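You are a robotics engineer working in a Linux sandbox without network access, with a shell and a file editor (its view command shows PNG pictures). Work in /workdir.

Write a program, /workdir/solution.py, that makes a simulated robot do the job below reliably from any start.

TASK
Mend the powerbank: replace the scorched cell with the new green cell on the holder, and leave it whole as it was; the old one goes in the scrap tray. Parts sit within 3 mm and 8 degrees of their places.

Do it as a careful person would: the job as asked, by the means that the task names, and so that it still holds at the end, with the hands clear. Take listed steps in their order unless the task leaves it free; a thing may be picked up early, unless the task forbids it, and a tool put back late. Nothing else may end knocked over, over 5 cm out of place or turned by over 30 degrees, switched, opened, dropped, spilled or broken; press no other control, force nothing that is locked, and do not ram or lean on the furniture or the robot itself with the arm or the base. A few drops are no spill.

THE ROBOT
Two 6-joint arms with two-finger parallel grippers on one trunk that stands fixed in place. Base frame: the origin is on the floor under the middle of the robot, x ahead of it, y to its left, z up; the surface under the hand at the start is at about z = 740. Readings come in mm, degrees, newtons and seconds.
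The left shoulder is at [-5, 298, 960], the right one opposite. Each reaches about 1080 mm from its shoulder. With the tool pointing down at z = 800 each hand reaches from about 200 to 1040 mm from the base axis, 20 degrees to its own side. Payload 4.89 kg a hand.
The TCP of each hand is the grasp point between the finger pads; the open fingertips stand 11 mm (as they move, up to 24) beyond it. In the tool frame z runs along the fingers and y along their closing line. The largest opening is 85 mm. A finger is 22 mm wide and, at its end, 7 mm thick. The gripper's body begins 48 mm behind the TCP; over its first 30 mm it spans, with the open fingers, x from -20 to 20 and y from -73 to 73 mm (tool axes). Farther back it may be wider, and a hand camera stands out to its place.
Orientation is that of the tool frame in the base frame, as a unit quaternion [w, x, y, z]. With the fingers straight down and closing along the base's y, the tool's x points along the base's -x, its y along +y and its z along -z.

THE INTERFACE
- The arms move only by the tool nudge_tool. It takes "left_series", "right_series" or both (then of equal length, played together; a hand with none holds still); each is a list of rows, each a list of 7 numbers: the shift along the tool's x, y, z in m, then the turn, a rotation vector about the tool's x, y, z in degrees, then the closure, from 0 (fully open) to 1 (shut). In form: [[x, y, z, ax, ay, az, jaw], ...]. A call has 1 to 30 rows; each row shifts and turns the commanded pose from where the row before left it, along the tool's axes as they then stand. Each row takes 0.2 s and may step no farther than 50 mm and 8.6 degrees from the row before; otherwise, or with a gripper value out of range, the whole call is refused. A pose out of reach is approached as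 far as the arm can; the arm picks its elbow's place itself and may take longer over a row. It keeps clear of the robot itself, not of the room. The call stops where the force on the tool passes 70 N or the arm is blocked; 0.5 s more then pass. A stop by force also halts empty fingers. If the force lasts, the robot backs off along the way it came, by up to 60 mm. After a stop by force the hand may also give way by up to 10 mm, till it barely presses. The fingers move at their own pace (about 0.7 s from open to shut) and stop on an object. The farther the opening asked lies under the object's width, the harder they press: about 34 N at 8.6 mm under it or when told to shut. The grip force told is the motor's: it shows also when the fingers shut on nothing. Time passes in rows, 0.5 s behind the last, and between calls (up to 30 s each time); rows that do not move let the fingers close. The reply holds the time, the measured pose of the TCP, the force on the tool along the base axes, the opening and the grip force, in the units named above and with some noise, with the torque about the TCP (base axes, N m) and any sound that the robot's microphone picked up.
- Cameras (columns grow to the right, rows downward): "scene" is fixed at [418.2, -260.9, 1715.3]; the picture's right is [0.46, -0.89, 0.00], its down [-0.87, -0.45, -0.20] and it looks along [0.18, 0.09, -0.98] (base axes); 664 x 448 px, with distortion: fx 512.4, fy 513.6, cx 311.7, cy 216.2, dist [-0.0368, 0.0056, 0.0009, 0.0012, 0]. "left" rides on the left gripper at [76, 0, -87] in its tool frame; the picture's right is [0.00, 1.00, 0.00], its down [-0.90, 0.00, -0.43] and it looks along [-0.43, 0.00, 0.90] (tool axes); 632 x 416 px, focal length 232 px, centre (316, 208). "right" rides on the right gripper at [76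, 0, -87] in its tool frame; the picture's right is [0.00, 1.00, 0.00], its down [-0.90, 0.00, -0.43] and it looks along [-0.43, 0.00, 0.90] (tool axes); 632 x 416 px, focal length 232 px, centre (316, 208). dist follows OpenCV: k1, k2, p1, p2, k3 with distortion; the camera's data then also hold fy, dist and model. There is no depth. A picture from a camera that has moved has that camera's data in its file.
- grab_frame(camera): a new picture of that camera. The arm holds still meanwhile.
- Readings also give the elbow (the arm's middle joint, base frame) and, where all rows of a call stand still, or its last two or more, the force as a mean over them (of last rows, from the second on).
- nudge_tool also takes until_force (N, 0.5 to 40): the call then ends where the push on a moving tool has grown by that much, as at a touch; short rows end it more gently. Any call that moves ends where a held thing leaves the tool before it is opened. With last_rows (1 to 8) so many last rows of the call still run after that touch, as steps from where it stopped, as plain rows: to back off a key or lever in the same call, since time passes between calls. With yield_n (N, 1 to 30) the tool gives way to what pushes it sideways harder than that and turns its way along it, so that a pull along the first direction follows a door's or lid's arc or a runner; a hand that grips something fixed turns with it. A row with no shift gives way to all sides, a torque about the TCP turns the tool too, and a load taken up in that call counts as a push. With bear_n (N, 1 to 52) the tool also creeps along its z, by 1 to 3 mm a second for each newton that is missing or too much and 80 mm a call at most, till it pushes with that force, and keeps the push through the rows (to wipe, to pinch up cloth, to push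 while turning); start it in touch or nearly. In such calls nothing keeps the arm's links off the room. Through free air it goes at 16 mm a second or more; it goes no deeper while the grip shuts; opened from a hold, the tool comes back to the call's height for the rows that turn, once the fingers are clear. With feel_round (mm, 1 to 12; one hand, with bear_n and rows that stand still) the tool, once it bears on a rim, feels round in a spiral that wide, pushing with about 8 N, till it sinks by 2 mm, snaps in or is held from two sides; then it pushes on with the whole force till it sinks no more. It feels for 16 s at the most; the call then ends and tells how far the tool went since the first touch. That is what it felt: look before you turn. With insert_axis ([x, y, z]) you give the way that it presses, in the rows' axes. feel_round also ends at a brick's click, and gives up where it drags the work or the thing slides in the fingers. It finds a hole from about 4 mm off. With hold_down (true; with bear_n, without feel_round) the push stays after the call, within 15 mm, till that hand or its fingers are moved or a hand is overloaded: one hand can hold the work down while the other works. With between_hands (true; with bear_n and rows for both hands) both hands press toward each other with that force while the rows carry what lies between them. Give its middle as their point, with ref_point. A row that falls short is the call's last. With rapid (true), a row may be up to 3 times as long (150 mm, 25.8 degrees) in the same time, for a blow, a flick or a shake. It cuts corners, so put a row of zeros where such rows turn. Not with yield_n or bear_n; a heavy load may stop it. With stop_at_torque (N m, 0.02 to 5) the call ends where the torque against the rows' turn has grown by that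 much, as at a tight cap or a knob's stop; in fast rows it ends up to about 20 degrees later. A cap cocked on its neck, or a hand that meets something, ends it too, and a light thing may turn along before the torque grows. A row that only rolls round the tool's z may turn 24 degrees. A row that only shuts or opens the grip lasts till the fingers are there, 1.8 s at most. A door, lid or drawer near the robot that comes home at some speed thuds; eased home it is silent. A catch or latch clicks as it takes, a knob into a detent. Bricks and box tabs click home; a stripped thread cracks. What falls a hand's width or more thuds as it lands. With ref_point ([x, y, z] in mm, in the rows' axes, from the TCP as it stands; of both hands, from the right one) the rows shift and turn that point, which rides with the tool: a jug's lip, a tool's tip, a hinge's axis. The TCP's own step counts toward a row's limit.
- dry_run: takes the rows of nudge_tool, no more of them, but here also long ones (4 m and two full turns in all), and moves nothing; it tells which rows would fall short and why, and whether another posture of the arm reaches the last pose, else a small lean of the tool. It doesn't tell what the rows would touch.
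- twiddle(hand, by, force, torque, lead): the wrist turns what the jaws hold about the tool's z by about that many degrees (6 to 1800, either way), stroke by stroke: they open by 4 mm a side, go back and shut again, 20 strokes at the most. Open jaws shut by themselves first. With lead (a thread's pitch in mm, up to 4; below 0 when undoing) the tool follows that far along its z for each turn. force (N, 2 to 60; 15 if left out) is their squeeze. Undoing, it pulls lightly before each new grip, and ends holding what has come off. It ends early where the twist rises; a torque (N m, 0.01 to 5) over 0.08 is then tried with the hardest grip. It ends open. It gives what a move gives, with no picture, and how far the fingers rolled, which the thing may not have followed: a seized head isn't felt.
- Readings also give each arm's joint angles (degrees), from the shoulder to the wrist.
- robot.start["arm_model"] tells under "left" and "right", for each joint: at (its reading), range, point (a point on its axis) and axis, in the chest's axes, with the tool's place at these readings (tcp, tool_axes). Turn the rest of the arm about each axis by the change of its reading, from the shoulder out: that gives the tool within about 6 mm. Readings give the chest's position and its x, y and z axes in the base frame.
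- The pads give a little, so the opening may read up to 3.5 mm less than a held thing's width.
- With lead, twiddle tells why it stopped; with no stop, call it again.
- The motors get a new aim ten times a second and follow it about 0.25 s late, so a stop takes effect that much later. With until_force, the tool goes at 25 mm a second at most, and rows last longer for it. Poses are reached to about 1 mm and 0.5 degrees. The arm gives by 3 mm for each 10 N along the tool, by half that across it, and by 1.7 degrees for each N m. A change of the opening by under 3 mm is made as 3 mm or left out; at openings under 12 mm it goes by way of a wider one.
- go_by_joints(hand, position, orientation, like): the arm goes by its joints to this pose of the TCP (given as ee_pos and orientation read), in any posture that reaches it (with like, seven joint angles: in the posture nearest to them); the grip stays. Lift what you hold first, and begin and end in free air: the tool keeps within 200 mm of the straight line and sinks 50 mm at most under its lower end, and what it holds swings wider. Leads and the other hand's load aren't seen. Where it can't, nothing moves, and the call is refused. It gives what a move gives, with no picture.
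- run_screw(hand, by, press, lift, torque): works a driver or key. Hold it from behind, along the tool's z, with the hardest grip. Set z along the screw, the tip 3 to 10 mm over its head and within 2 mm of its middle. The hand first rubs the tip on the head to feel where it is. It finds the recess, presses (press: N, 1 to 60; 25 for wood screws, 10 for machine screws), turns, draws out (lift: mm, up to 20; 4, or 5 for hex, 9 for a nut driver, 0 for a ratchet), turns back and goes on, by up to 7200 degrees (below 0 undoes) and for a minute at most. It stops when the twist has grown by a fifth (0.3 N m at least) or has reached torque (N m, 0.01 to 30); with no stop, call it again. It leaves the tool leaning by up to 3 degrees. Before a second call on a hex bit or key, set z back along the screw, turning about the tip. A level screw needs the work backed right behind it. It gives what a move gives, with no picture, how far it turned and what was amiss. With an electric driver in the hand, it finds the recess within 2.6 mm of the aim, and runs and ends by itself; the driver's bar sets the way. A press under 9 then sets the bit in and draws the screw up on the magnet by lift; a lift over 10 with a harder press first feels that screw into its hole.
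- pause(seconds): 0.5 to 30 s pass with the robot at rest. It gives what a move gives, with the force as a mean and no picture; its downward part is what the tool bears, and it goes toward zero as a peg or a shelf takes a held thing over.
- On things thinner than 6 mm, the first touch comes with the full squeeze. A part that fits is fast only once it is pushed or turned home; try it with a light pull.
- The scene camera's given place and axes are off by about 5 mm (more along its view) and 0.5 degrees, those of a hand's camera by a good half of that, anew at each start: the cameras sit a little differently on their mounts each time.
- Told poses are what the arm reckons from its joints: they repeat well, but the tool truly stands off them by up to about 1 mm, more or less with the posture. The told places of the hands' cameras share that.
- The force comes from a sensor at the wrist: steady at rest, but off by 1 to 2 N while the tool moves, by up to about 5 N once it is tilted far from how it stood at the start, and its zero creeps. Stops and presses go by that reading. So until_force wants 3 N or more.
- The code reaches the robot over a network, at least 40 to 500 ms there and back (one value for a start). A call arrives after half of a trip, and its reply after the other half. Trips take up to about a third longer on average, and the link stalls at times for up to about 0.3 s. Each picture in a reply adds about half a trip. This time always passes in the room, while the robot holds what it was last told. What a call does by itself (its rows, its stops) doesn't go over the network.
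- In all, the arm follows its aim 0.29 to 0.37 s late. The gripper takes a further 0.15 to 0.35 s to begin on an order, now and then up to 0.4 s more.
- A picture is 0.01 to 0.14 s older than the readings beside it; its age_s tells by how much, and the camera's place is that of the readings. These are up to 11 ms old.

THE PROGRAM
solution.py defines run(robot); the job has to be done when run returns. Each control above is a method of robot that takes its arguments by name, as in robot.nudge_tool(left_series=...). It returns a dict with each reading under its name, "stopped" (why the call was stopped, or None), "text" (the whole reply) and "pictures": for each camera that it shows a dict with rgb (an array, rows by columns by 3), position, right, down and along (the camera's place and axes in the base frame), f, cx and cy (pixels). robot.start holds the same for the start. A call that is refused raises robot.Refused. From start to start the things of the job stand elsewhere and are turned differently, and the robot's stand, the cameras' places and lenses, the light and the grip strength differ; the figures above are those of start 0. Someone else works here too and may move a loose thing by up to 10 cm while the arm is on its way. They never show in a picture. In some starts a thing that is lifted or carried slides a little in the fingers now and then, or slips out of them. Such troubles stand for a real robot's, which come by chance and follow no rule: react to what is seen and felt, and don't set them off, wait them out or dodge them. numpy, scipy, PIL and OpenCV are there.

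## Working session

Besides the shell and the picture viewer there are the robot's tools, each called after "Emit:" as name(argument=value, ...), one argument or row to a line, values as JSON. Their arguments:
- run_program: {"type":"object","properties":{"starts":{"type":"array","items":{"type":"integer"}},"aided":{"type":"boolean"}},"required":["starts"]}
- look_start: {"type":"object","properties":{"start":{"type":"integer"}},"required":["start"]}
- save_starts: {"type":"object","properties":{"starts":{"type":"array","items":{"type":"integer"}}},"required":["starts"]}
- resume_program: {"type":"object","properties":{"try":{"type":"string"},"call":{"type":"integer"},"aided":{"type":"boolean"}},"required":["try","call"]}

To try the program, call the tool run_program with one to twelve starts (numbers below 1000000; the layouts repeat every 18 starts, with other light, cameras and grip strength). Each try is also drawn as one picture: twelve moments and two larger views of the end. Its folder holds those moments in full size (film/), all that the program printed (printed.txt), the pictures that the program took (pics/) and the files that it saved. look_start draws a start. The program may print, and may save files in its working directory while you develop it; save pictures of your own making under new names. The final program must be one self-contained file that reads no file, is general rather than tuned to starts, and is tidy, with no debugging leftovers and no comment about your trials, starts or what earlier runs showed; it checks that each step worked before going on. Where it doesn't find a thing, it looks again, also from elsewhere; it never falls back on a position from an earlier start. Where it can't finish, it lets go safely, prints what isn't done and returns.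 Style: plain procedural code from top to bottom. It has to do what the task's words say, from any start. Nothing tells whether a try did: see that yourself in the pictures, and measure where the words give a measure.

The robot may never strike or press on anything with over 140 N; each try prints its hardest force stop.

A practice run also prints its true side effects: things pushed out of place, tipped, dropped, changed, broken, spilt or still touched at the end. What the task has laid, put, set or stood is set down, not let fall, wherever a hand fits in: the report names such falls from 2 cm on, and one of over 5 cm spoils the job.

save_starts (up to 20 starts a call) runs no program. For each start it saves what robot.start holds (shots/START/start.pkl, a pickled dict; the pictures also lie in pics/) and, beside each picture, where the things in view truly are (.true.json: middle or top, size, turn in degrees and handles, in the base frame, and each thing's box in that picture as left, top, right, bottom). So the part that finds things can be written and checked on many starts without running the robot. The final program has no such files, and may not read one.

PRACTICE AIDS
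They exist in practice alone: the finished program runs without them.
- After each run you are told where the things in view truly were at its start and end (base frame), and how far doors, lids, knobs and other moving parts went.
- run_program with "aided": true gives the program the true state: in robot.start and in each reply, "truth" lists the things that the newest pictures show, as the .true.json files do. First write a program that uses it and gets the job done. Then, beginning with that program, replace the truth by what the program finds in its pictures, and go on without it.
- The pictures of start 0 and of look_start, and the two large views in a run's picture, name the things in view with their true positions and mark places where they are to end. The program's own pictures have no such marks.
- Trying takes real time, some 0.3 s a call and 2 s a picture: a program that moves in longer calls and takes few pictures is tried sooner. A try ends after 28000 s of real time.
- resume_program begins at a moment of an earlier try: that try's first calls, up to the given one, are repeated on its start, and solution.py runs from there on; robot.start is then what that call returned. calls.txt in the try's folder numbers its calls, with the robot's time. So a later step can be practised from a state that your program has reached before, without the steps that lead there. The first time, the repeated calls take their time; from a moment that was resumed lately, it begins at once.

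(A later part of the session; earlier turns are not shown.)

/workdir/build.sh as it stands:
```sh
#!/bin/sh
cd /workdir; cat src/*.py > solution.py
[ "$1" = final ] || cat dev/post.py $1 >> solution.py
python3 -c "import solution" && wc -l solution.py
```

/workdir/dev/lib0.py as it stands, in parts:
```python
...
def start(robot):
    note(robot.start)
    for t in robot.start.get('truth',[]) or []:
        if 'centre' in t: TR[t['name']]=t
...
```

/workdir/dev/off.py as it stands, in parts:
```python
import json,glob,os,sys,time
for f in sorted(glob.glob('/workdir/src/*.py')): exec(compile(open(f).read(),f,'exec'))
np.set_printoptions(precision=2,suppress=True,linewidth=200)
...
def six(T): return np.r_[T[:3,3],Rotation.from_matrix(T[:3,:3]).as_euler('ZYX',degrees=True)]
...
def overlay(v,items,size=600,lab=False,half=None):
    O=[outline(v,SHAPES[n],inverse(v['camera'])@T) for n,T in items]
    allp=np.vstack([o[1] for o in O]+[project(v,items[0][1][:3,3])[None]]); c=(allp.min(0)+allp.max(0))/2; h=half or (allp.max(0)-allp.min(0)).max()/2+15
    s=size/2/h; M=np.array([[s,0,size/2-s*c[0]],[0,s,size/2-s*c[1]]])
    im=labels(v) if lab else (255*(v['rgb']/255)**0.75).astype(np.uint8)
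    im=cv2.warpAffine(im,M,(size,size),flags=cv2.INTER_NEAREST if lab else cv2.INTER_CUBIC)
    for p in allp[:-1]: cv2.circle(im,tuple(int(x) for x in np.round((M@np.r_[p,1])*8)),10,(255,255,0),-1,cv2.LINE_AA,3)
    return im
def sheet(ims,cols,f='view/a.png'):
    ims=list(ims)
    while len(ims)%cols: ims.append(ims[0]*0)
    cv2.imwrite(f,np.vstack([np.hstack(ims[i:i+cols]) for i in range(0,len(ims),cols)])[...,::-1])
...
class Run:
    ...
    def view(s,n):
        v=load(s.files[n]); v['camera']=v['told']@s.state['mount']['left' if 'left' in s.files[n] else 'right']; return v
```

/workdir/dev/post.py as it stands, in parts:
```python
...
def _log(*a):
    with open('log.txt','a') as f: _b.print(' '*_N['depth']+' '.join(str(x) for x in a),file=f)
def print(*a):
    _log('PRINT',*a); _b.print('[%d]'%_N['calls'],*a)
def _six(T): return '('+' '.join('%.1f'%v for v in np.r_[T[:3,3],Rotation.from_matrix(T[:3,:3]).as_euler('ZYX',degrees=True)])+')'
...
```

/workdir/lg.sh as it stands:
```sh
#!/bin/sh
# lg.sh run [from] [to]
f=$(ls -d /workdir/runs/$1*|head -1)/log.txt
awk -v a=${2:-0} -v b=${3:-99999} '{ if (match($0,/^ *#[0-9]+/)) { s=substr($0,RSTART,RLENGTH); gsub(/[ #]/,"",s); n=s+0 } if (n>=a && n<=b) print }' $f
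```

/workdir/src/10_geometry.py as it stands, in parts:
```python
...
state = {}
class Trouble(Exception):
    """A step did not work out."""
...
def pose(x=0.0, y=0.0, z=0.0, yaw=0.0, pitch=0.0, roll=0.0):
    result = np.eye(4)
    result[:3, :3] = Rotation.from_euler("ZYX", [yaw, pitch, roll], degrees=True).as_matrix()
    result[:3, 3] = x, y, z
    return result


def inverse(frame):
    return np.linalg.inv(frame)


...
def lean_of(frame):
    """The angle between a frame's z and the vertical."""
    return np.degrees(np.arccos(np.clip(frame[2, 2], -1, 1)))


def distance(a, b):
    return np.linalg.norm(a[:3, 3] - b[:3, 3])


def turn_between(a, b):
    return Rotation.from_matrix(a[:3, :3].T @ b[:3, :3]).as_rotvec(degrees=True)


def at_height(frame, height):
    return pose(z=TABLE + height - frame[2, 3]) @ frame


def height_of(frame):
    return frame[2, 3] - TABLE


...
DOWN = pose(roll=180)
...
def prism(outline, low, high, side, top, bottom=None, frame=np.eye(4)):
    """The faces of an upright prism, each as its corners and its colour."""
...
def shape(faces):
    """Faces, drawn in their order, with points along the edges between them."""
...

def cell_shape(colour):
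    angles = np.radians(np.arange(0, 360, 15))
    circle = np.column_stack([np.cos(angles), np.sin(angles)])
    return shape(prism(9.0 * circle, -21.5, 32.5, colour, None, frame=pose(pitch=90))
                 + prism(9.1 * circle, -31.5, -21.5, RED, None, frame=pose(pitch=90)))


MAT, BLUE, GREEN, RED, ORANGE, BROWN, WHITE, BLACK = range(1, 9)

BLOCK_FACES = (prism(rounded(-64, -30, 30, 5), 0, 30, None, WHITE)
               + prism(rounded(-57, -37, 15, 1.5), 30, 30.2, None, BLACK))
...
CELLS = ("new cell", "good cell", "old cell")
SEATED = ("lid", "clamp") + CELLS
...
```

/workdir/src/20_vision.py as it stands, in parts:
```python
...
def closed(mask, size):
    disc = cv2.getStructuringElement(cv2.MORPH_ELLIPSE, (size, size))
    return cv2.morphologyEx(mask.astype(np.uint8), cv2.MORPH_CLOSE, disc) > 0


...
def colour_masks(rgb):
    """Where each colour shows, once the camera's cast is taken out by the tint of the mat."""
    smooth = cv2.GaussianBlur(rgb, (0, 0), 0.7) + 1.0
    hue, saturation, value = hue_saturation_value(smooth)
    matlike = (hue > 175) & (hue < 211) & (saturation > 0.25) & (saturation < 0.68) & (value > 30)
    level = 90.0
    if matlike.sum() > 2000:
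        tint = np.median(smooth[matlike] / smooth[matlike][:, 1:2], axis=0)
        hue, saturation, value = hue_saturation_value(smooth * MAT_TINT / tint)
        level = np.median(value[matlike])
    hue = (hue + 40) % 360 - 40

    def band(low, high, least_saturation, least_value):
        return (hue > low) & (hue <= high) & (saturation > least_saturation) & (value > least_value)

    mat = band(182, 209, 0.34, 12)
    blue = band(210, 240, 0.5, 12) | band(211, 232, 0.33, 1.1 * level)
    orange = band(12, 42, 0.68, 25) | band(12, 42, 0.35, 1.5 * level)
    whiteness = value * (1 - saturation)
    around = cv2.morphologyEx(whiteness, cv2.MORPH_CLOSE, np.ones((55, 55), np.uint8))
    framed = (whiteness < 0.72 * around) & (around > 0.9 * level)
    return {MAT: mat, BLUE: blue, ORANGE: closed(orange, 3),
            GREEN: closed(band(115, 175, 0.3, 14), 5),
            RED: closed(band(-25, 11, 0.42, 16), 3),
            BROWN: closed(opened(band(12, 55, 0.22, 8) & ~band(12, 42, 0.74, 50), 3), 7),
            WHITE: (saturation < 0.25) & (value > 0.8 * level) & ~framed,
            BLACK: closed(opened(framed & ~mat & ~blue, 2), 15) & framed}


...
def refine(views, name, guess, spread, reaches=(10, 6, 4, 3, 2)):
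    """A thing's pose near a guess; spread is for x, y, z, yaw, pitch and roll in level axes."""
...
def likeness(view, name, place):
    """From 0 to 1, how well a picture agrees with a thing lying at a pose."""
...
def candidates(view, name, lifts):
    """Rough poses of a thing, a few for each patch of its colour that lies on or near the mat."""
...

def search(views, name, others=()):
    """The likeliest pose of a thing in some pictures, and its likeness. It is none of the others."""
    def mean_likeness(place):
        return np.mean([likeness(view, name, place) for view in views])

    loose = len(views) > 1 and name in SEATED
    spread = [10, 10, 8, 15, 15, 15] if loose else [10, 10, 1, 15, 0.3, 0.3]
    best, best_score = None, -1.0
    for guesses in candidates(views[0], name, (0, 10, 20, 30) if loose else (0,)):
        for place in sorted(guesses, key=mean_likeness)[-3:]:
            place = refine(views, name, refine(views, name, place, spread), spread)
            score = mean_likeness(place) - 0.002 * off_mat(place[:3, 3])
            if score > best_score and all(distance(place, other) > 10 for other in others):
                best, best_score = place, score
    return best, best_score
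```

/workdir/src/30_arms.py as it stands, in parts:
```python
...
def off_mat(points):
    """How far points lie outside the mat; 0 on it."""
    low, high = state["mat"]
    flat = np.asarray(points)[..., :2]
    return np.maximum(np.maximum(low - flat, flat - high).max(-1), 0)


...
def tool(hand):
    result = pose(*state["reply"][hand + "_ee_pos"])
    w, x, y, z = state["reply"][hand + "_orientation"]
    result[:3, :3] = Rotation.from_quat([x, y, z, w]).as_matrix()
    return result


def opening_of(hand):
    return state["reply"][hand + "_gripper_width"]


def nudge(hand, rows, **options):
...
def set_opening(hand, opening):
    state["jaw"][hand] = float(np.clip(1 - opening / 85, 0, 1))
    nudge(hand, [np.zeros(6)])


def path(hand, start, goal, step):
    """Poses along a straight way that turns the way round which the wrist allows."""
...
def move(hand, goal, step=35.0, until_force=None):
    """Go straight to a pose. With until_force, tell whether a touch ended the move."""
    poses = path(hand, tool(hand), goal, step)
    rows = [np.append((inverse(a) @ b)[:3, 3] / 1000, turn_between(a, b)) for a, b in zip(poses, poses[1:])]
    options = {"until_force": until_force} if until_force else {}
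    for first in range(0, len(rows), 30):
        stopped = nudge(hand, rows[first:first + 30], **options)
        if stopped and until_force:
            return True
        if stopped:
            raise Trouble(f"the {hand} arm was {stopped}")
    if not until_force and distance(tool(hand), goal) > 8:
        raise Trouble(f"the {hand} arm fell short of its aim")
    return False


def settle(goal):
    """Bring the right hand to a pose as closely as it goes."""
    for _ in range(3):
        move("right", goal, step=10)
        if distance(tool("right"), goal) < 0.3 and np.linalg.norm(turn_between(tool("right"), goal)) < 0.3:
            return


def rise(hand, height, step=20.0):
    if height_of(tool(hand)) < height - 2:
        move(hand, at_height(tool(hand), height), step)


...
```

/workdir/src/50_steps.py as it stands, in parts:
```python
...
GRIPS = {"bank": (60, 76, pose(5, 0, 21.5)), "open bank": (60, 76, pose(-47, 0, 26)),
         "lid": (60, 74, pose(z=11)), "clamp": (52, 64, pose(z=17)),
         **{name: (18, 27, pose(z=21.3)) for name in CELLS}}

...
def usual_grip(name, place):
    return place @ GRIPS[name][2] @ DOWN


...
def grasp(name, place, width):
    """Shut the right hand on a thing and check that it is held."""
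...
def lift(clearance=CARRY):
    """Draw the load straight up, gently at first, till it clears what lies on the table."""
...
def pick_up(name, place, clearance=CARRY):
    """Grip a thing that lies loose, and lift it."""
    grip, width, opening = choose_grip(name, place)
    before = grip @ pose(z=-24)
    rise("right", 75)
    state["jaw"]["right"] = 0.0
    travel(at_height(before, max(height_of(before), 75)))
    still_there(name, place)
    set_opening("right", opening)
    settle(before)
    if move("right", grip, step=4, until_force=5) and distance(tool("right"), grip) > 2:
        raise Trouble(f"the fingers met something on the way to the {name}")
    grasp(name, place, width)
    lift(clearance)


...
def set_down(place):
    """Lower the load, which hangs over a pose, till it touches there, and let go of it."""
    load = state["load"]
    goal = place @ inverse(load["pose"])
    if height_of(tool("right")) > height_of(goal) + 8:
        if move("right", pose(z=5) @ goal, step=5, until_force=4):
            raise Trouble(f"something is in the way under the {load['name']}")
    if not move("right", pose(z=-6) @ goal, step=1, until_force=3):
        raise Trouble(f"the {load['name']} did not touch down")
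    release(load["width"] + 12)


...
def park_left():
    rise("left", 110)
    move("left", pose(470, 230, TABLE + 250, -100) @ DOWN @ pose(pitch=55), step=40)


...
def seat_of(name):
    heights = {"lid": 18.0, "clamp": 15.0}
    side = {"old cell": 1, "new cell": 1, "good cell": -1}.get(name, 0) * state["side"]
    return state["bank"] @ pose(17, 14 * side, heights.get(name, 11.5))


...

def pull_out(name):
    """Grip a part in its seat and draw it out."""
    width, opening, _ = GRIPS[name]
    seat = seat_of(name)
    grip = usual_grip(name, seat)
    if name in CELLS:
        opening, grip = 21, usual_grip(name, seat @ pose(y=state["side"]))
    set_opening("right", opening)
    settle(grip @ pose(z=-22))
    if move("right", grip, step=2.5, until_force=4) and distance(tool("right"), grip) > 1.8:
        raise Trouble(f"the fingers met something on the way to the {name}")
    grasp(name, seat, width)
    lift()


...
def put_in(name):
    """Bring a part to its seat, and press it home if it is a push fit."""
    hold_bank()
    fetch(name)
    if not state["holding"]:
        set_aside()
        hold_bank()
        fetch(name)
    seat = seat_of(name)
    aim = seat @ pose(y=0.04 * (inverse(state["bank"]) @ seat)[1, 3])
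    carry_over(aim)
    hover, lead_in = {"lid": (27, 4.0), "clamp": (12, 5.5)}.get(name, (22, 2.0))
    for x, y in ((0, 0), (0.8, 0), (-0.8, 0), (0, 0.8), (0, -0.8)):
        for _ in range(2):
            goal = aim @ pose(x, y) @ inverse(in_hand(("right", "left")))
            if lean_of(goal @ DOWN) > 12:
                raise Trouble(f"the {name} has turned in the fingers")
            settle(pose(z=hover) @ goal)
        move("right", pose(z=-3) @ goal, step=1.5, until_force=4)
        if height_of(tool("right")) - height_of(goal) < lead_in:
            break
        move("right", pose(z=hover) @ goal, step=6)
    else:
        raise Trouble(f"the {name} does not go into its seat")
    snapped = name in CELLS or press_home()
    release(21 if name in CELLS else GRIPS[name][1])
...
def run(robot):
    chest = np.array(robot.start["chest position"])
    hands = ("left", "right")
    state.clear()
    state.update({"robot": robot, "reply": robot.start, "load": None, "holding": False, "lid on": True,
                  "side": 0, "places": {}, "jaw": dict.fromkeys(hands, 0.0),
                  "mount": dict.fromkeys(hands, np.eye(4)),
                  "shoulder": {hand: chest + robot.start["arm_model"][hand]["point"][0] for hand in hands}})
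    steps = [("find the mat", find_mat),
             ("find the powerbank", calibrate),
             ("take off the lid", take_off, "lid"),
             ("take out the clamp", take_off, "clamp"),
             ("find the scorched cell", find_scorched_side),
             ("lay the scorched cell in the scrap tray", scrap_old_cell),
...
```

View /workdir/view/a.png

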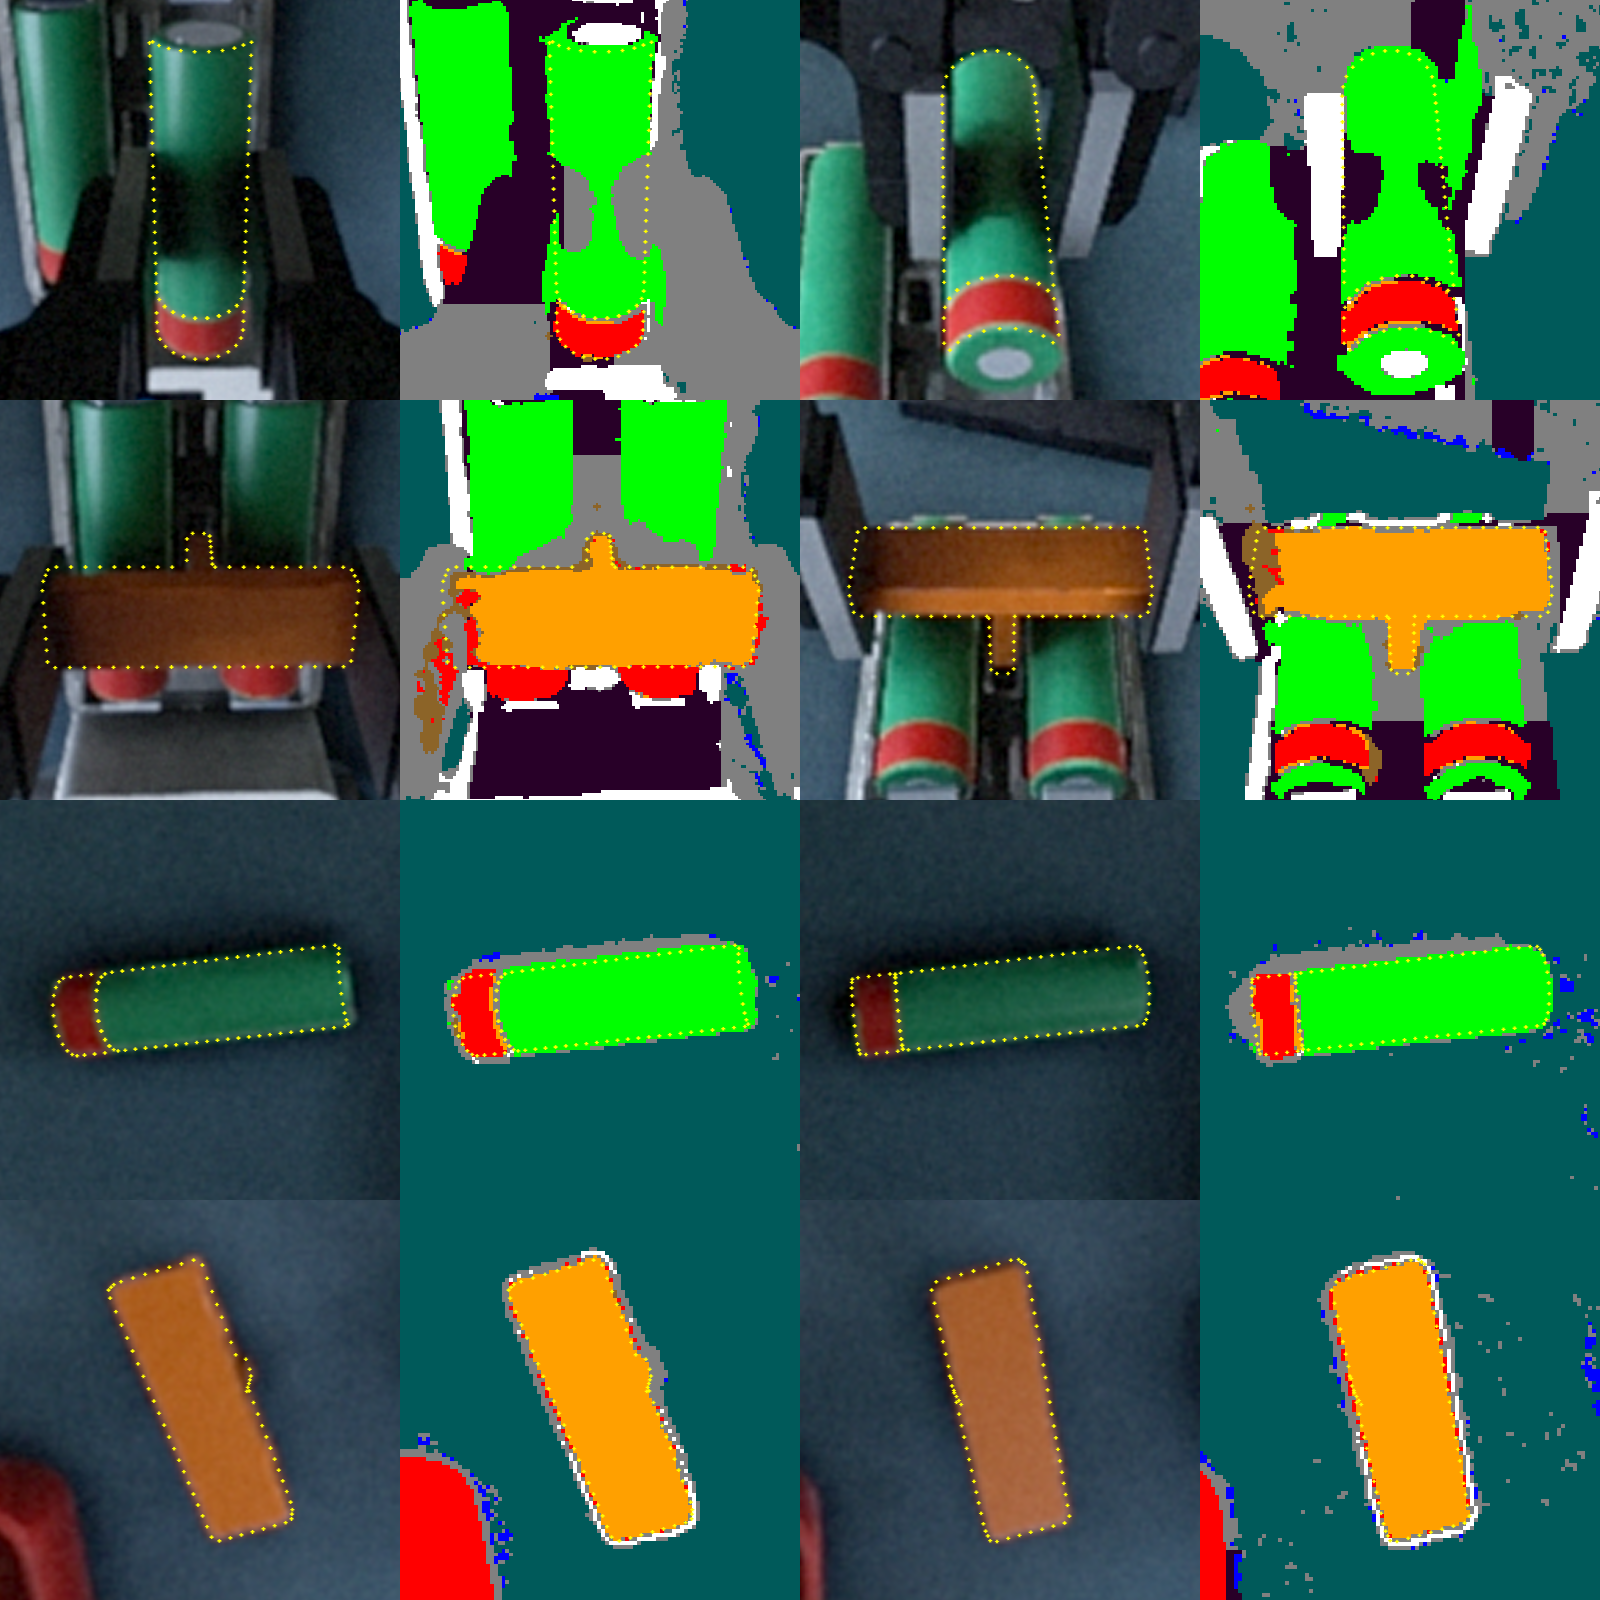

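```bash
cd /workdir && ./lg.sh 009 83 106 | grep '#' | cut -c1-200; cat > t5.py <<'EOF'
exec(open('dev/off.py').read())
R=Run(9)
ims=[]
B=state['bank']
for n in (83,84,136,137):
    v=R.view(n); ims+=[overlay(v,[('open bank',B)],750)]
sheet(ims,2)
EOF
python3 t5.py
```

```text
  #83 pic right pb[500, -126, 755] -74 0; greence[518, -138, 751] -74 7; greence[661, -405, 749] 96 0; cellcla[617, -186, 752] -74 0; pblid[609, -88, 752] -75 0; scorche[491, -146, 751] -74 7; scraptr
  #84 pic left pb[500, -126, 755] -74 0; greence[518, -138, 751] -74 7; greence[661, -405, 749] 96 0; cellcla[617, -186, 752] -74 0; pblid[609, -88, 752] -75 0; scorche[491, -146, 751] -74 7; scraptr[
  #85 139.1 r (503.7 -141.5 824.4 -74.5 -0.2 -0.1) F [0.1, -0.4, 0.0] w 21.1 0.1
  #86 140.8 r (489.3 -145.7 794.8 -74.5 -0.2 -0.1) F [0.1, 0.3, 0.0] w 21.1 0.0
  #87 142.1 r (490.1 -146.2 795.1 -74.0 0.3 -0.2) F [-0.3, 0.2, -0.2] w 21.1 0.0
  #88 143.2 r (489.2 -146.5 794.8 -74.5 -0.0 0.2) F [-0.6, 0.5, -0.7] w 21.1 0.1
  #89 146.2 r (490.3 -145.8 774.5 -74.3 -0.1 0.2) F [-0.4, 0.0, 0.8] w 21.1 0.0 stopped in row 9 (right hand): TOUCH
  #90 148.1 r (490.4 -146.2 820.1 -74.3 -0.1 0.2) F [0.3, 0.3, -0.8] w 21.1 0.1
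  #91 151.8 r (711.3 -239.0 844.0 -179.9 -0.5 -0.3) F [-0.1, 0.4, -0.7] w 85.1 0.1
   #92 pic right pb[500, -126, 755] -74 0; greence[518, -138, 751] -74 8; greence[661, -405, 749] 96 0; cellcla[617, -186, 752] -74 0; pblid[609, -88, 752] -75 0; scorche[491, -146, 751] -74 7; scrapt
  #93 154.5 r (710.8 -308.6 844.9 179.7 0.3 0.2) F [0.0, 0.3, -0.3] w 85.1 0.0
   #94 pic right pb[500, -126, 755] -74 0; greence[518, -138, 751] -74 8; greence[661, -405, 749] 96 0; cellcla[617, -186, 752] -74 0; pblid[609, -88, 752] -75 0; scorche[491, -146, 751] -74 8; scrapt
 #95 158.8 r (503.7 -143.1 825.7 -74.2 0.2 -0.1) F [-0.2, 0.5, -0.5] w 85.1 0.0
  #96 pic right pb[500, -126, 755] -74 0; greence[518, -138, 751] -74 9; greence[661, -405, 749] 96 0; cellcla[617, -186, 752] -74 0; pblid[609, -88, 752] -75 0; scorche[491, -146, 751] -74 8; scraptr
  #97 pic left pb[500, -126, 755] -74 0; greence[518, -138, 751] -74 9; greence[661, -405, 749] 96 0; cellcla[617, -186, 752] -74 0; pblid[609, -88, 752] -75 0; scorche[491, -146, 751] -74 8; scraptr[
  #98 161.7 r (503.7 -143.1 825.6 -74.2 -0.1 -0.1) F [0.0, 0.5, -0.2] w 21.1 0.0
  #99 163.4 r (489.4 -146.0 794.9 -74.2 -0.1 -0.1) F [-0.1, 0.0, -0.1] w 21.1 0.0
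  #100 164.5 r (490.8 -146.7 795.0 -74.2 -0.1 -0.1) F [-0.3, -0.2, -0.1] w 21.1 0.1
  #101 165.6 r (489.0 -145.5 794.5 -74.7 0.1 0.3) F [0.3, -0.1, -0.7] w 21.1 0.1
  #102 168.3 r (489.7 -146.1 773.1 -74.2 0.0 -0.2) F [-0.1, -0.3, -0.1] w 21.1 0.0
  #103 170.8 r (490.1 -146.8 773.3 -74.2 -0.1 -0.1) F [1.5, 1.7, 2.0] w 17.8 34.1
  #104 173.1 r (488.9 -147.2 781.9 -74.2 0.0 -0.2) F [-0.4, -0.1, -0.9] w 17.8 34.2
  #105 174.8 r (490.6 -146.4 811.4 -74.2 0.0 -0.2) F [-0.1, -0.3, -0.9] w 17.8 34.2
 #106 177.7 r (696.0 -276.4 810.8 -88.2 -0.3 -0.8) F [-0.5, 0.5, -0.7] w 17.8 34.2
```

View /workdir/view/a.png

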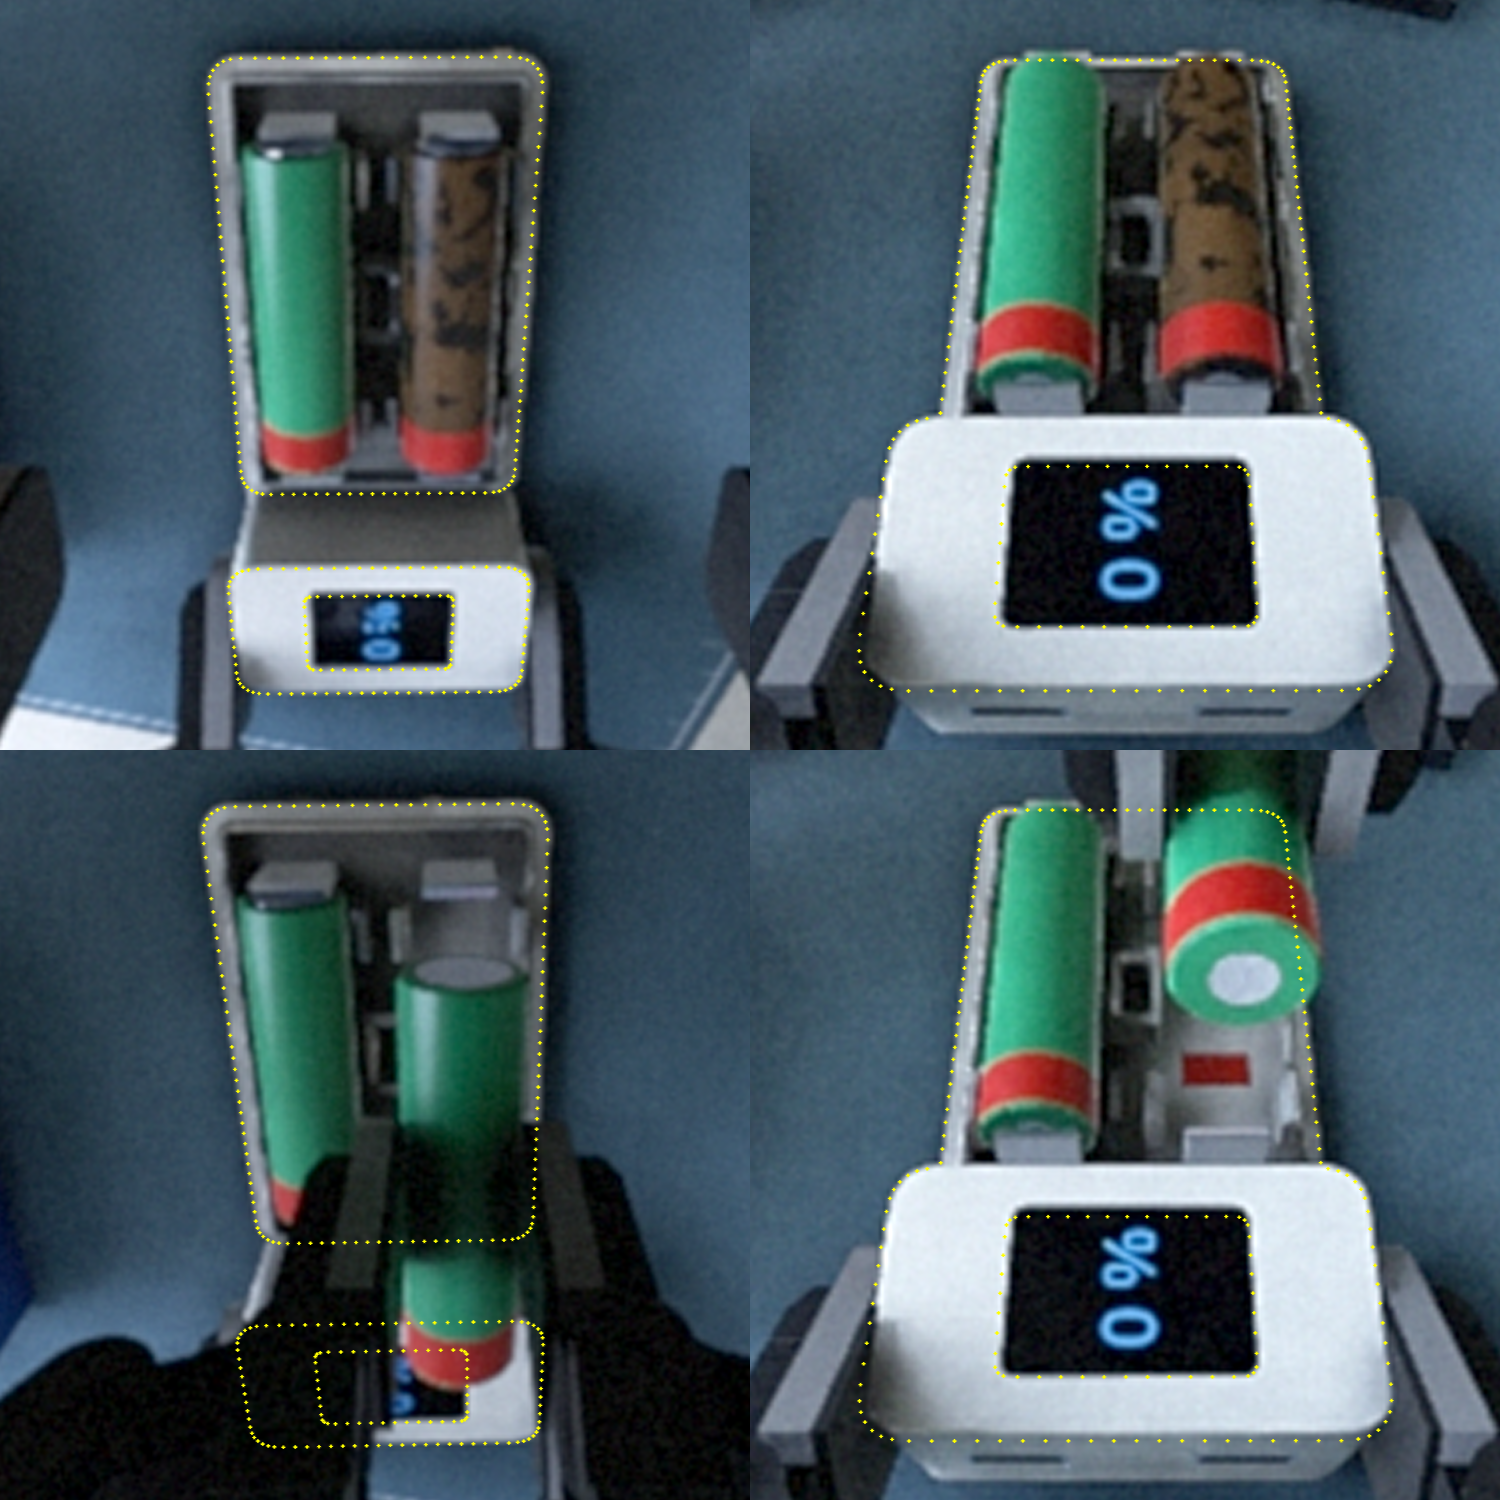

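```bash
cd /workdir && cat > dev/x1.py <<'EOF'
def run(robot):
    chest = np.array(robot.start["chest position"]); hands=("left","right")
    state.update({"robot": robot, "reply": robot.start, "load": None, "holding": False, "jaw": dict.fromkeys(hands, 0.0),"shoulder": {hand: chest + robot.start["arm_model"][hand]["point"][0] for hand in hands}})
    park_left()
    move("right",pose(520,-150,830,-75)@DOWN)
    C=tool("right"); C0=C.copy()
    def do(tag,rows,**k):
        nonlocal C
        rows=[np.r_[np.array(r[:3])/1000,r[3:] if len(r)>3 else (0,0,0)] for r in rows]
        nudge("right",rows,**k)
        for r in rows:
            D=pose(*(r[:3]*1000)); D[:3,:3]=Rotation.from_rotvec(r[3:],degrees=True).as_matrix(); C=C@D
        _log(tag,'cmd',np.round((inverse(C0)@C)[:3,3],1),'err',_six(inverse(C)@tool("right")),state['reply']['right_joint angles'])
    for i in range(3): do('zero',[(0,0,0)])
    for i in range(8): do('+x.3',[(.3,0,0)])
    for i in range(8): do('-x.3',[(-.3,0,0)])
    for i in range(3): do('+y1',[(0,1,0)]); do('-y1',[(0,-1,0)])
    for i in range(3): do('+y1 z',[(0,1,0)]+[(0,0,0)]*4); do('-y1 z',[(0,-1,0)]+[(0,0,0)]*4)
    for i in range(3): do('+y1 uf',[(0,1,0)],until_force=5); do('-y1 uf',[(0,-1,0)],until_force=5)
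    for i in range(3): do('+z20',[(0,0,5)]*4); do('-z20',[(0,0,-5)]*4)
    for i in range(3): do('+z20uf',[(0,0,2)]*10,until_force=5); do('-z20uf',[(0,0,-2)]*10,until_force=5)
    for i in range(3): do('+y60',[(0,20,0)]*3); do('-y60',[(0,-20,0)]*3)
    for i in range(8): do('+z1uf',[(0,0,1)],until_force=5)
EOF
./build.sh dev/x1.py
```

```text
1345 solution.py
```

Emit:
run_program(
  starts=[0],
  aided=true,
)

```text
start 0: the program ran to its end; ended at 100 s after 65 calls; force stops 0; side effects: none; picture: runs/010_start0/film.png
truly, at the start (base frame, mm): powerbank middle [500.0, -126.0, 755.0], turned -74.0 degrees; green cell middle [661.0, -405.0, 749.0], turned 96.0 degrees; powerbank lid middle [504.0, -142.0, 758.0], turned -74.0 degrees; scrap tray top [697.0, -275.0, 743.0], turned -178.0 degrees; black charger box middle [505.0, 140.0, 753.0], turned -96.0 degrees; holder middle [507.0, -272.0, 747.0], turned -93.0 degrees; orange cable box middle [625.0, 140.0, 749.0], turned -96.0 degrees; brown mailer right inner wall middle [515.0, 241.0, 741.0], turned to 0.0 degrees (shut 90.0, open 0.0); brown mailer right wall top middle [515.0, 275.0, 741.0], turned to 0.0 degrees (shut 90.0, open 0.0); scrap tray middle [697.0, -275.0, 754.0], turned 2.0 degrees; brown mailer right outer wall middle [515.0, 310.0, 741.0], turned to -0.0 degrees (shut 90.0, open 0.0); brown mailer right back ear middle [604.0, 319.0, 741.0], turned to -0.0 degrees (shut 90.0, open 0.0)
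truly, at the end (base frame, mm): powerbank middle [500.0, -126.0, 755.0], turned -74.0 degrees; green cell middle [661.0, -405.0, 749.0], turned 96.0 degrees; powerbank lid middle [504.0, -142.0, 758.0], turned -74.0 degrees; scrap tray top [697.0, -275.0, 743.0], turned -178.0 degrees; holder middle [507.0, -272.0, 747.0], turned -93.0 degrees; scrap tray middle [697.0, -275.0, 754.0], turned 2.0 degrees; brown mailer right inner wall middle [515.0, 241.0, 741.0], turned to 0.0 degrees (shut 90.0, open 0.0); black charger box middle [505.0, 140.0, 753.0], turned -96.0 degrees; brown mailer right wall top middle [515.0, 275.0, 741.0], turned to 0.0 degrees (shut 90.0, open 0.0); brown mailer right outer wall middle [515.0, 310.0, 741.0], turned to -0.0 degrees (shut 90.0, open 0.0); brown mailer right front ear middle [426.0, 319.0, 741.0], turned to -0.0 degrees (shut 90.0, open 0.0); brown mailer right back ear middle [604.0, 319.0, 741.0], turned to -0.0 degrees (shut 90.0, open 0.0); orange cable box middle [625.0, 140.0, 749.0], turned -96.0 degrees; brown mailer front wall middle [425.0, 440.0, 741.0], turned to 0.0 degrees (shut 90.0, open 0.0); brown mailer middle [515.0, 440.0, 741.0], turned -90.0 degrees; brown mailer right lid wing middle [695.0, 330.0, 741.0], turned to 0.0 degrees (shut 90.0, open 0.0)
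truly, parts that move: brown mailer right inner wall turns from 90 (shut) to 0 (open) degrees: 0 at the start, 0 to 0 on the way, 0 at the end; brown mailer right wall top turns from 90 (shut) to 0 (open) degrees: 0 at the start, 0 to 0 on the way, 0 at the end; brown mailer right outer wall turns from 90 (shut) to 0 (open) degrees: -0 at the start, -0 to -0 on the way, -0 at the end; brown mailer right back ear turns from 90 (shut) to 0 (open) degrees: -0 at the start, -0 to -0 on the way, -0 at the end; brown mailer right front ear turns from 90 (shut) to 0 (open) degrees: -0 at the start, -0 to -0 on the way, -0 at the end; brown mailer front wall turns from 90 (shut) to 0 (open) degrees: 0 at the start, 0 to 0 on the way, 0 at the end; brown mailer right lid wing turns from 90 (shut) to 0 (open) degrees: 0 at the start, 0 to 0 on the way, 0 at the end; brown mailer back wall turns from 90 (shut) to 0 (open) degrees: -0 at the start, -0 to -0 on the way, -0 at the end
```

```bash
cd /workdir && cat runs/010_start0/log.txt | sed 's/) \[.*/)/; s/cmd.*err//' | paste - - 
```

```text
zero  (0.4 0.0 -0.1 0.1 -0.1 0.1)	zero  (0.4 0.0 0.0 0.1 -0.1 0.1)
zero  (0.4 0.0 0.0 0.1 -0.1 0.1)	+x.3  (0.1 0.0 0.0 0.1 -0.1 0.1)
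+x.3  (0.8 -0.2 -0.1 0.2 -0.1 0.1)	+x.3  (0.4 -0.2 -0.2 0.2 -0.1 0.1)
+x.3  (0.2 -0.1 -0.1 0.2 -0.1 0.1)	+x.3  (0.9 -0.4 -0.1 0.2 -0.1 0.1)
+x.3  (0.6 -0.4 -0.2 0.2 -0.1 0.1)	+x.3  (0.3 -0.4 -0.2 0.2 -0.1 0.1)
+x.3  (0.9 -0.7 -0.1 0.2 -0.1 0.1)	-x.3  (0.3 -0.4 0.0 0.1 -0.1 0.1)
-x.3  (0.6 -0.4 0.0 0.2 -0.1 0.1)	-x.3  (0.9 -0.4 0.0 0.2 -0.1 0.1)
-x.3  (1.2 -0.4 0.0 0.2 -0.1 0.1)	-x.3  (0.5 -0.1 -0.2 0.0 -0.1 0.1)
-x.3  (0.8 -0.1 -0.2 0.2 -0.1 0.1)	-x.3  (1.1 -0.1 -0.2 0.2 -0.1 0.1)
-x.3  (0.3 -0.0 -0.1 0.0 -0.1 0.1)	+y1  (0.8 -0.1 -0.2 0.2 -0.1 0.1)
-y1  (0.4 0.1 -0.1 0.0 -0.1 0.1)	+y1  (0.6 -0.1 -0.1 0.2 -0.1 0.1)
-y1  (0.6 -0.0 0.0 0.0 -0.1 0.1)	+y1  (0.7 -0.2 -0.1 0.2 -0.1 0.1)
-y1  (0.6 0.2 -0.3 0.1 -0.1 0.1)	+y1 z  (0.6 0.2 -0.1 0.2 -0.1 0.1)
-y1 z  (0.6 0.1 -0.1 0.2 -0.1 0.1)	+y1 z  (0.7 -0.2 -0.3 0.2 -0.1 0.1)
-y1 z  (0.5 -0.1 0.0 0.2 -0.1 0.1)	+y1 z  (0.5 -1.1 0.0 0.2 -0.1 0.1)
-y1 z  (0.5 -0.1 0.0 0.2 -0.1 0.1)	+y1 uf  (0.5 -1.1 0.0 0.2 -0.1 0.1)
-y1 uf  (0.5 -0.1 0.0 0.2 -0.1 0.1)	+y1 uf  (0.5 -1.1 0.0 0.2 -0.1 0.1)
-y1 uf  (0.5 -0.1 0.0 0.2 -0.1 0.1)	+y1 uf  (0.5 -1.1 0.0 0.2 -0.1 0.1)
-y1 uf  (0.5 -0.1 0.0 0.2 -0.1 0.1)	+z20  (0.5 -0.5 0.1 0.2 0.0 -0.0)
-z20  (0.6 0.1 -0.3 0.2 -0.1 0.1)	+z20  (0.6 -0.6 0.0 0.2 0.0 -0.0)
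-z20  (0.5 -0.4 -0.5 0.2 -0.1 0.1)	+z20  (0.5 -0.7 0.2 0.2 0.0 -0.0)
-z20  (0.4 -0.5 -0.1 0.2 -0.1 0.1)	+z20uf  (0.6 -0.2 0.1 0.2 0.0 -0.0)
-z20uf  (0.3 -0.3 0.0 0.2 -0.1 0.1)	+z20uf  (0.7 -0.3 0.4 0.2 -0.1 0.1)
-z20uf  (0.8 0.1 -0.2 0.2 -0.1 0.1)	+z20uf  (0.7 -0.6 -0.5 0.2 -0.1 0.1)
-z20uf  (0.9 -0.3 -0.1 0.2 -0.1 0.1)	+y60  (0.4 -0.1 0.0 0.2 -0.0 0.3)
-y60  (0.7 -0.3 -0.1 0.0 0.0 0.0)	+y60  (0.2 -0.0 0.0 0.2 -0.0 0.3)
-y60  (0.9 -0.1 -0.1 -0.0 -0.1 -0.1)	+y60  (0.6 -0.1 -0.5 0.2 -0.0 0.3)
-y60  (0.2 0.1 -0.3 -0.0 -0.1 -0.1)	+z1uf  (0.3 0.1 -0.4 0.2 -0.1 0.1)
+z1uf  (0.2 -0.1 -0.5 0.2 -0.1 0.1)	+z1uf  (0.2 -0.1 -0.5 0.2 -0.1 0.1)
+z1uf  (0.0 -0.2 -0.5 0.2 -0.1 0.1)	+z1uf  (0.2 0.4 -0.4 0.2 -0.1 0.1)
+z1uf  (0.1 0.0 -0.3 0.2 -0.1 0.1)	+z1uf  (0.1 0.2 -0.3 0.2 -0.1 0.1)
+z1uf  (0.3 0.2 -0.2 0.2 -0.1 0.1)	
```

```bash
cd /workdir && cat > ed.py <<'EOF'
import glob
def rep(a,b,n=1):
    hits=[p for p in sorted(glob.glob('/workdir/src/*.py')) if a in open(p).read()]
    c=sum(open(p).read().count(a) for p in hits)
    assert c==n or (n==0 and c>0), (c,a)
    for p in hits:
        s=open(p).read(); open(p,'w').write(s.replace(a,b))
def fn(name,text):
    import re
    for p in sorted(glob.glob('/workdir/src/*.py')):
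        s=open(p).read(); m=re.search(r'^def %s\(.*?(?=^\S|\Z)'%name,s,re.S|re.M)
        if m:
            body=m[0]; tail=body[len(body.rstrip('\n')):]
            new=text.strip('\n')+tail if text.strip() else ''
            open(p,'w').write(s[:m.start()]+new+s[m.end():]); return
    assert 0,name
EOF
python3 - <<'EOF'
from ed import *
fn('cell_shape','''
def cell_shape(colour):
    """A cell with its red band and its two metal ends."""
    angles = np.radians(np.arange(0, 360, 15))
    circle = np.column_stack([np.cos(angles), np.sin(angles)])
    pieces = [(9 * circle, -21.5, 32.5, colour, colour), (9 * circle, -32.5, -31.51, colour, None, colour),
              (9.1 * circle, -31.5, -21.5, RED, None),
              (6.7 * circle, 32.5, 32.7, None, METAL), (4.2 * circle, -33, -32.5, None, None, METAL)]
    return shape([face for piece in pieces for face in prism(*piece, frame=pose(pitch=90))])
''')
rep('WHITE, BLACK = range(1, 9)','WHITE, BLACK, METAL = range(1, 10)')
rep('ORANGE: closed(orange, 3),\n','ORANGE: closed(orange, 3), METAL: saturation < 0.3,\n')
fn('search','''
def search(views, name, others=()):
    """The likeliest pose of a thing in some pictures, and its likeness. It is none of the others."""
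    def mean_likeness(place):
        return np.mean([likeness(view, name, place) for view in views])

    fits = [((0,), [10, 10, 1, 15, 0.3, 0.3], 0.0)]
    if len(views) > 1 and name in SEATED:
        fits.append(((3, 12, 21, 30), [10, 10, 8, 15, 15, 15], 0.05))
    best, best_score = None, -1.0
    for lifts, spread, doubt in fits:
        for guesses in candidates(views[0], name, lifts):
            for place in sorted(guesses, key=mean_likeness)[-3:]:
                place = refine(views, name, place, spread, reaches=(12, 10, 8, 6, 4, 3, 2, 2))
                score = mean_likeness(place) - doubt - 0.002 * off_mat(place[:3, 3])
                if score > best_score and all(distance(place, other) > 10 for other in others):
                    best, best_score = place, score
    return best, best_score
''')
fn('nudge','''
def aim_of(hand):
    return state["aims"].get(hand, tool(hand))


def row_between(a, b):
    return np.append((inverse(a) @ b)[:3, 3] / 1000, turn_between(a, b))


def after_row(start, row):
    step = pose(*np.multiply(row[:3], 1000))
    step[:3, :3] = Rotation.from_rotvec(row[3:6], degrees=True).as_matrix()
    return start @ step


def nudge(hand, rows, **options):
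    """Play rows, keep count of the arm's aim, and check that the load is still held.

    The arm sticks a little short of its aim or beyond it, so one reading corrects the count only in part.
    """
    rows = [[float(value) for value in row] + [state["jaw"][hand]] for row in rows]
    aim = aim_of(hand)
    try:
        state["reply"] = state["robot"].nudge_tool(**{hand + "_series": rows}, **options)
    except state["robot"].Refused as refusal:
        raise Trouble(f"a move was refused: {refusal}") from refusal
    for row in rows:
        aim = after_row(aim, row)
    share = 1.0 if state["reply"]["stopped"] or distance(aim, tool(hand)) > 1.6 else 0.35
    state["aims"][hand] = after_row(aim, share * row_between(aim, tool(hand)))
    load = state["load"]
    if load and hand == "right":
        state["places"][load["name"]] = tool("right") @ load["pose"]
        if opening_of("right") < load["width"] - 5:
            state["load"] = None
            raise Trouble(f"the {load['name']} slipped out of the fingers")
    return state["reply"]["stopped"]
''')
rep('''    poses = path(hand, tool(hand), goal, step)
    rows = [np.append((inverse(a) @ b)[:3, 3] / 1000, turn_between(a, b)) for a, b in zip(poses, poses[1:])]''','''    poses = path(hand, aim_of(hand), goal, step)
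    rows = [row_between(a, b) for a, b in zip(poses, poses[1:])]''')
fn('settle','')
rep('settle(before)','move("right", before, step=12)')
rep('settle(grip @ pose(z=-22))','move("right", grip @ pose(z=-22), step=12)')
rep('settle(pose(z=hover) @ goal)','move("right", pose(z=hover) @ goal, step=8)')
rep('"side": 0, "places": {},','"side": 0, "places": {}, "aims": {},')
rep('at_height(tool(hand), height), step)','at_height(aim_of(hand), height), step)')
rep('(18, 27, pose(z=21.3))','(18, 27, pose(z=19))')
fn('pull_out','''
def beside_other_cell(seat):
    """A cell's seat, shifted and rolled outward so that the inner finger passes the other cell."""
    side = np.sign((inverse(state["bank"]) @ seat)[1, 3])
    return seat @ pose(y=0.7 * side, roll=-5 * side)


def pull_out(name):
    """Grip a part in its seat and draw it out."""
    width, opening, _ = GRIPS[name]
    seat, short = seat_of(name), 2.0
    if name in CELLS:
        seat, short, opening = beside_other_cell(seat), 4.2, 21
    grip = usual_grip(name, seat)
    set_opening("right", opening)
    move("right", grip @ pose(z=-24), step=12)
    move("right", grip, step=2, until_force=4)
    if height_of(tool("right")) > height_of(grip) + short:
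        raise Trouble(f"the fingers met something on the way to the {name}")
    grasp(name, seat, width)
    lift()
''')
rep('''    aim = seat @ pose(y=0.04 * (inverse(state["bank"]) @ seat)[1, 3])
''','''    aim = beside_other_cell(seat) if name in CELLS else seat
''')
rep('.get(name, (22, 2.0))','.get(name, (22, 5.0))')
rep('if lean_of(goal @ DOWN) > 12:','if lean_of(goal @ DOWN) > 14:')
rep('pose(z=-6) @ goal, step=1,','pose(z=-10) @ goal, step=1,')
EOF
./build.sh; cat > t5.py <<'EOF'
exec(open('dev/off.py').read())
R=Run(9)
ims=[]
for name,ns,held in [('new cell',(141,142),pose(-1.4,0,22.3,0.1,-4.4,-179.1))]:
    V=[R.view(n) for n in ns]; T=refine(V,name,R.tool[ns[0]]@held,[6,6,6,3,10,3]); print(six(inverse(R.tool[ns[0]])@T),[likeness(v,name,T) for v in V])
    for v in V: ims+=[overlay(v,[(name,T)],350),overlay(v,[(name,T)],350,lab=True)]
for name,ns in [('new cell',(122,124)),('old cell',(118,120)),('clamp',(157,159)),('lid',(192,194))]:
    V=[R.view(n) for n in ns]; t=time.time(); T,s=search(V,name); print(name,six(T),s,time.time()-t)
    if 'cell' in name:
      for v in V: ims+=[overlay(v,[(name,T)],350),overlay(v,[(name,T)],350,lab=True)]
sheet(ims,4)
EOF
python3 t5.py
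```

```text
1349 solution.py
[  -1.03    0.17   21.8     0.2    -5.07 -179.12] [np.float64(0.6246397548328216), np.float64(0.6298043664572863)]
new cell [ 660.48 -405.28  750.02   96.45   -0.05    0.  ] 0.8535424309483602 0.23166728019714355
old cell [ 697.46 -274.2   749.73  -89.4     0.01    0.  ] 0.7940170222551064 0.23315715789794922
clamp [ 617.24 -185.67  752.78  -74.36   -0.02   -0.03] 0.9511436280614363 1.593414068222046
lid [609.37 -87.18 752.31 105.34  -0.05   0.04] 0.8912005366099887 0.24118781089782715
```

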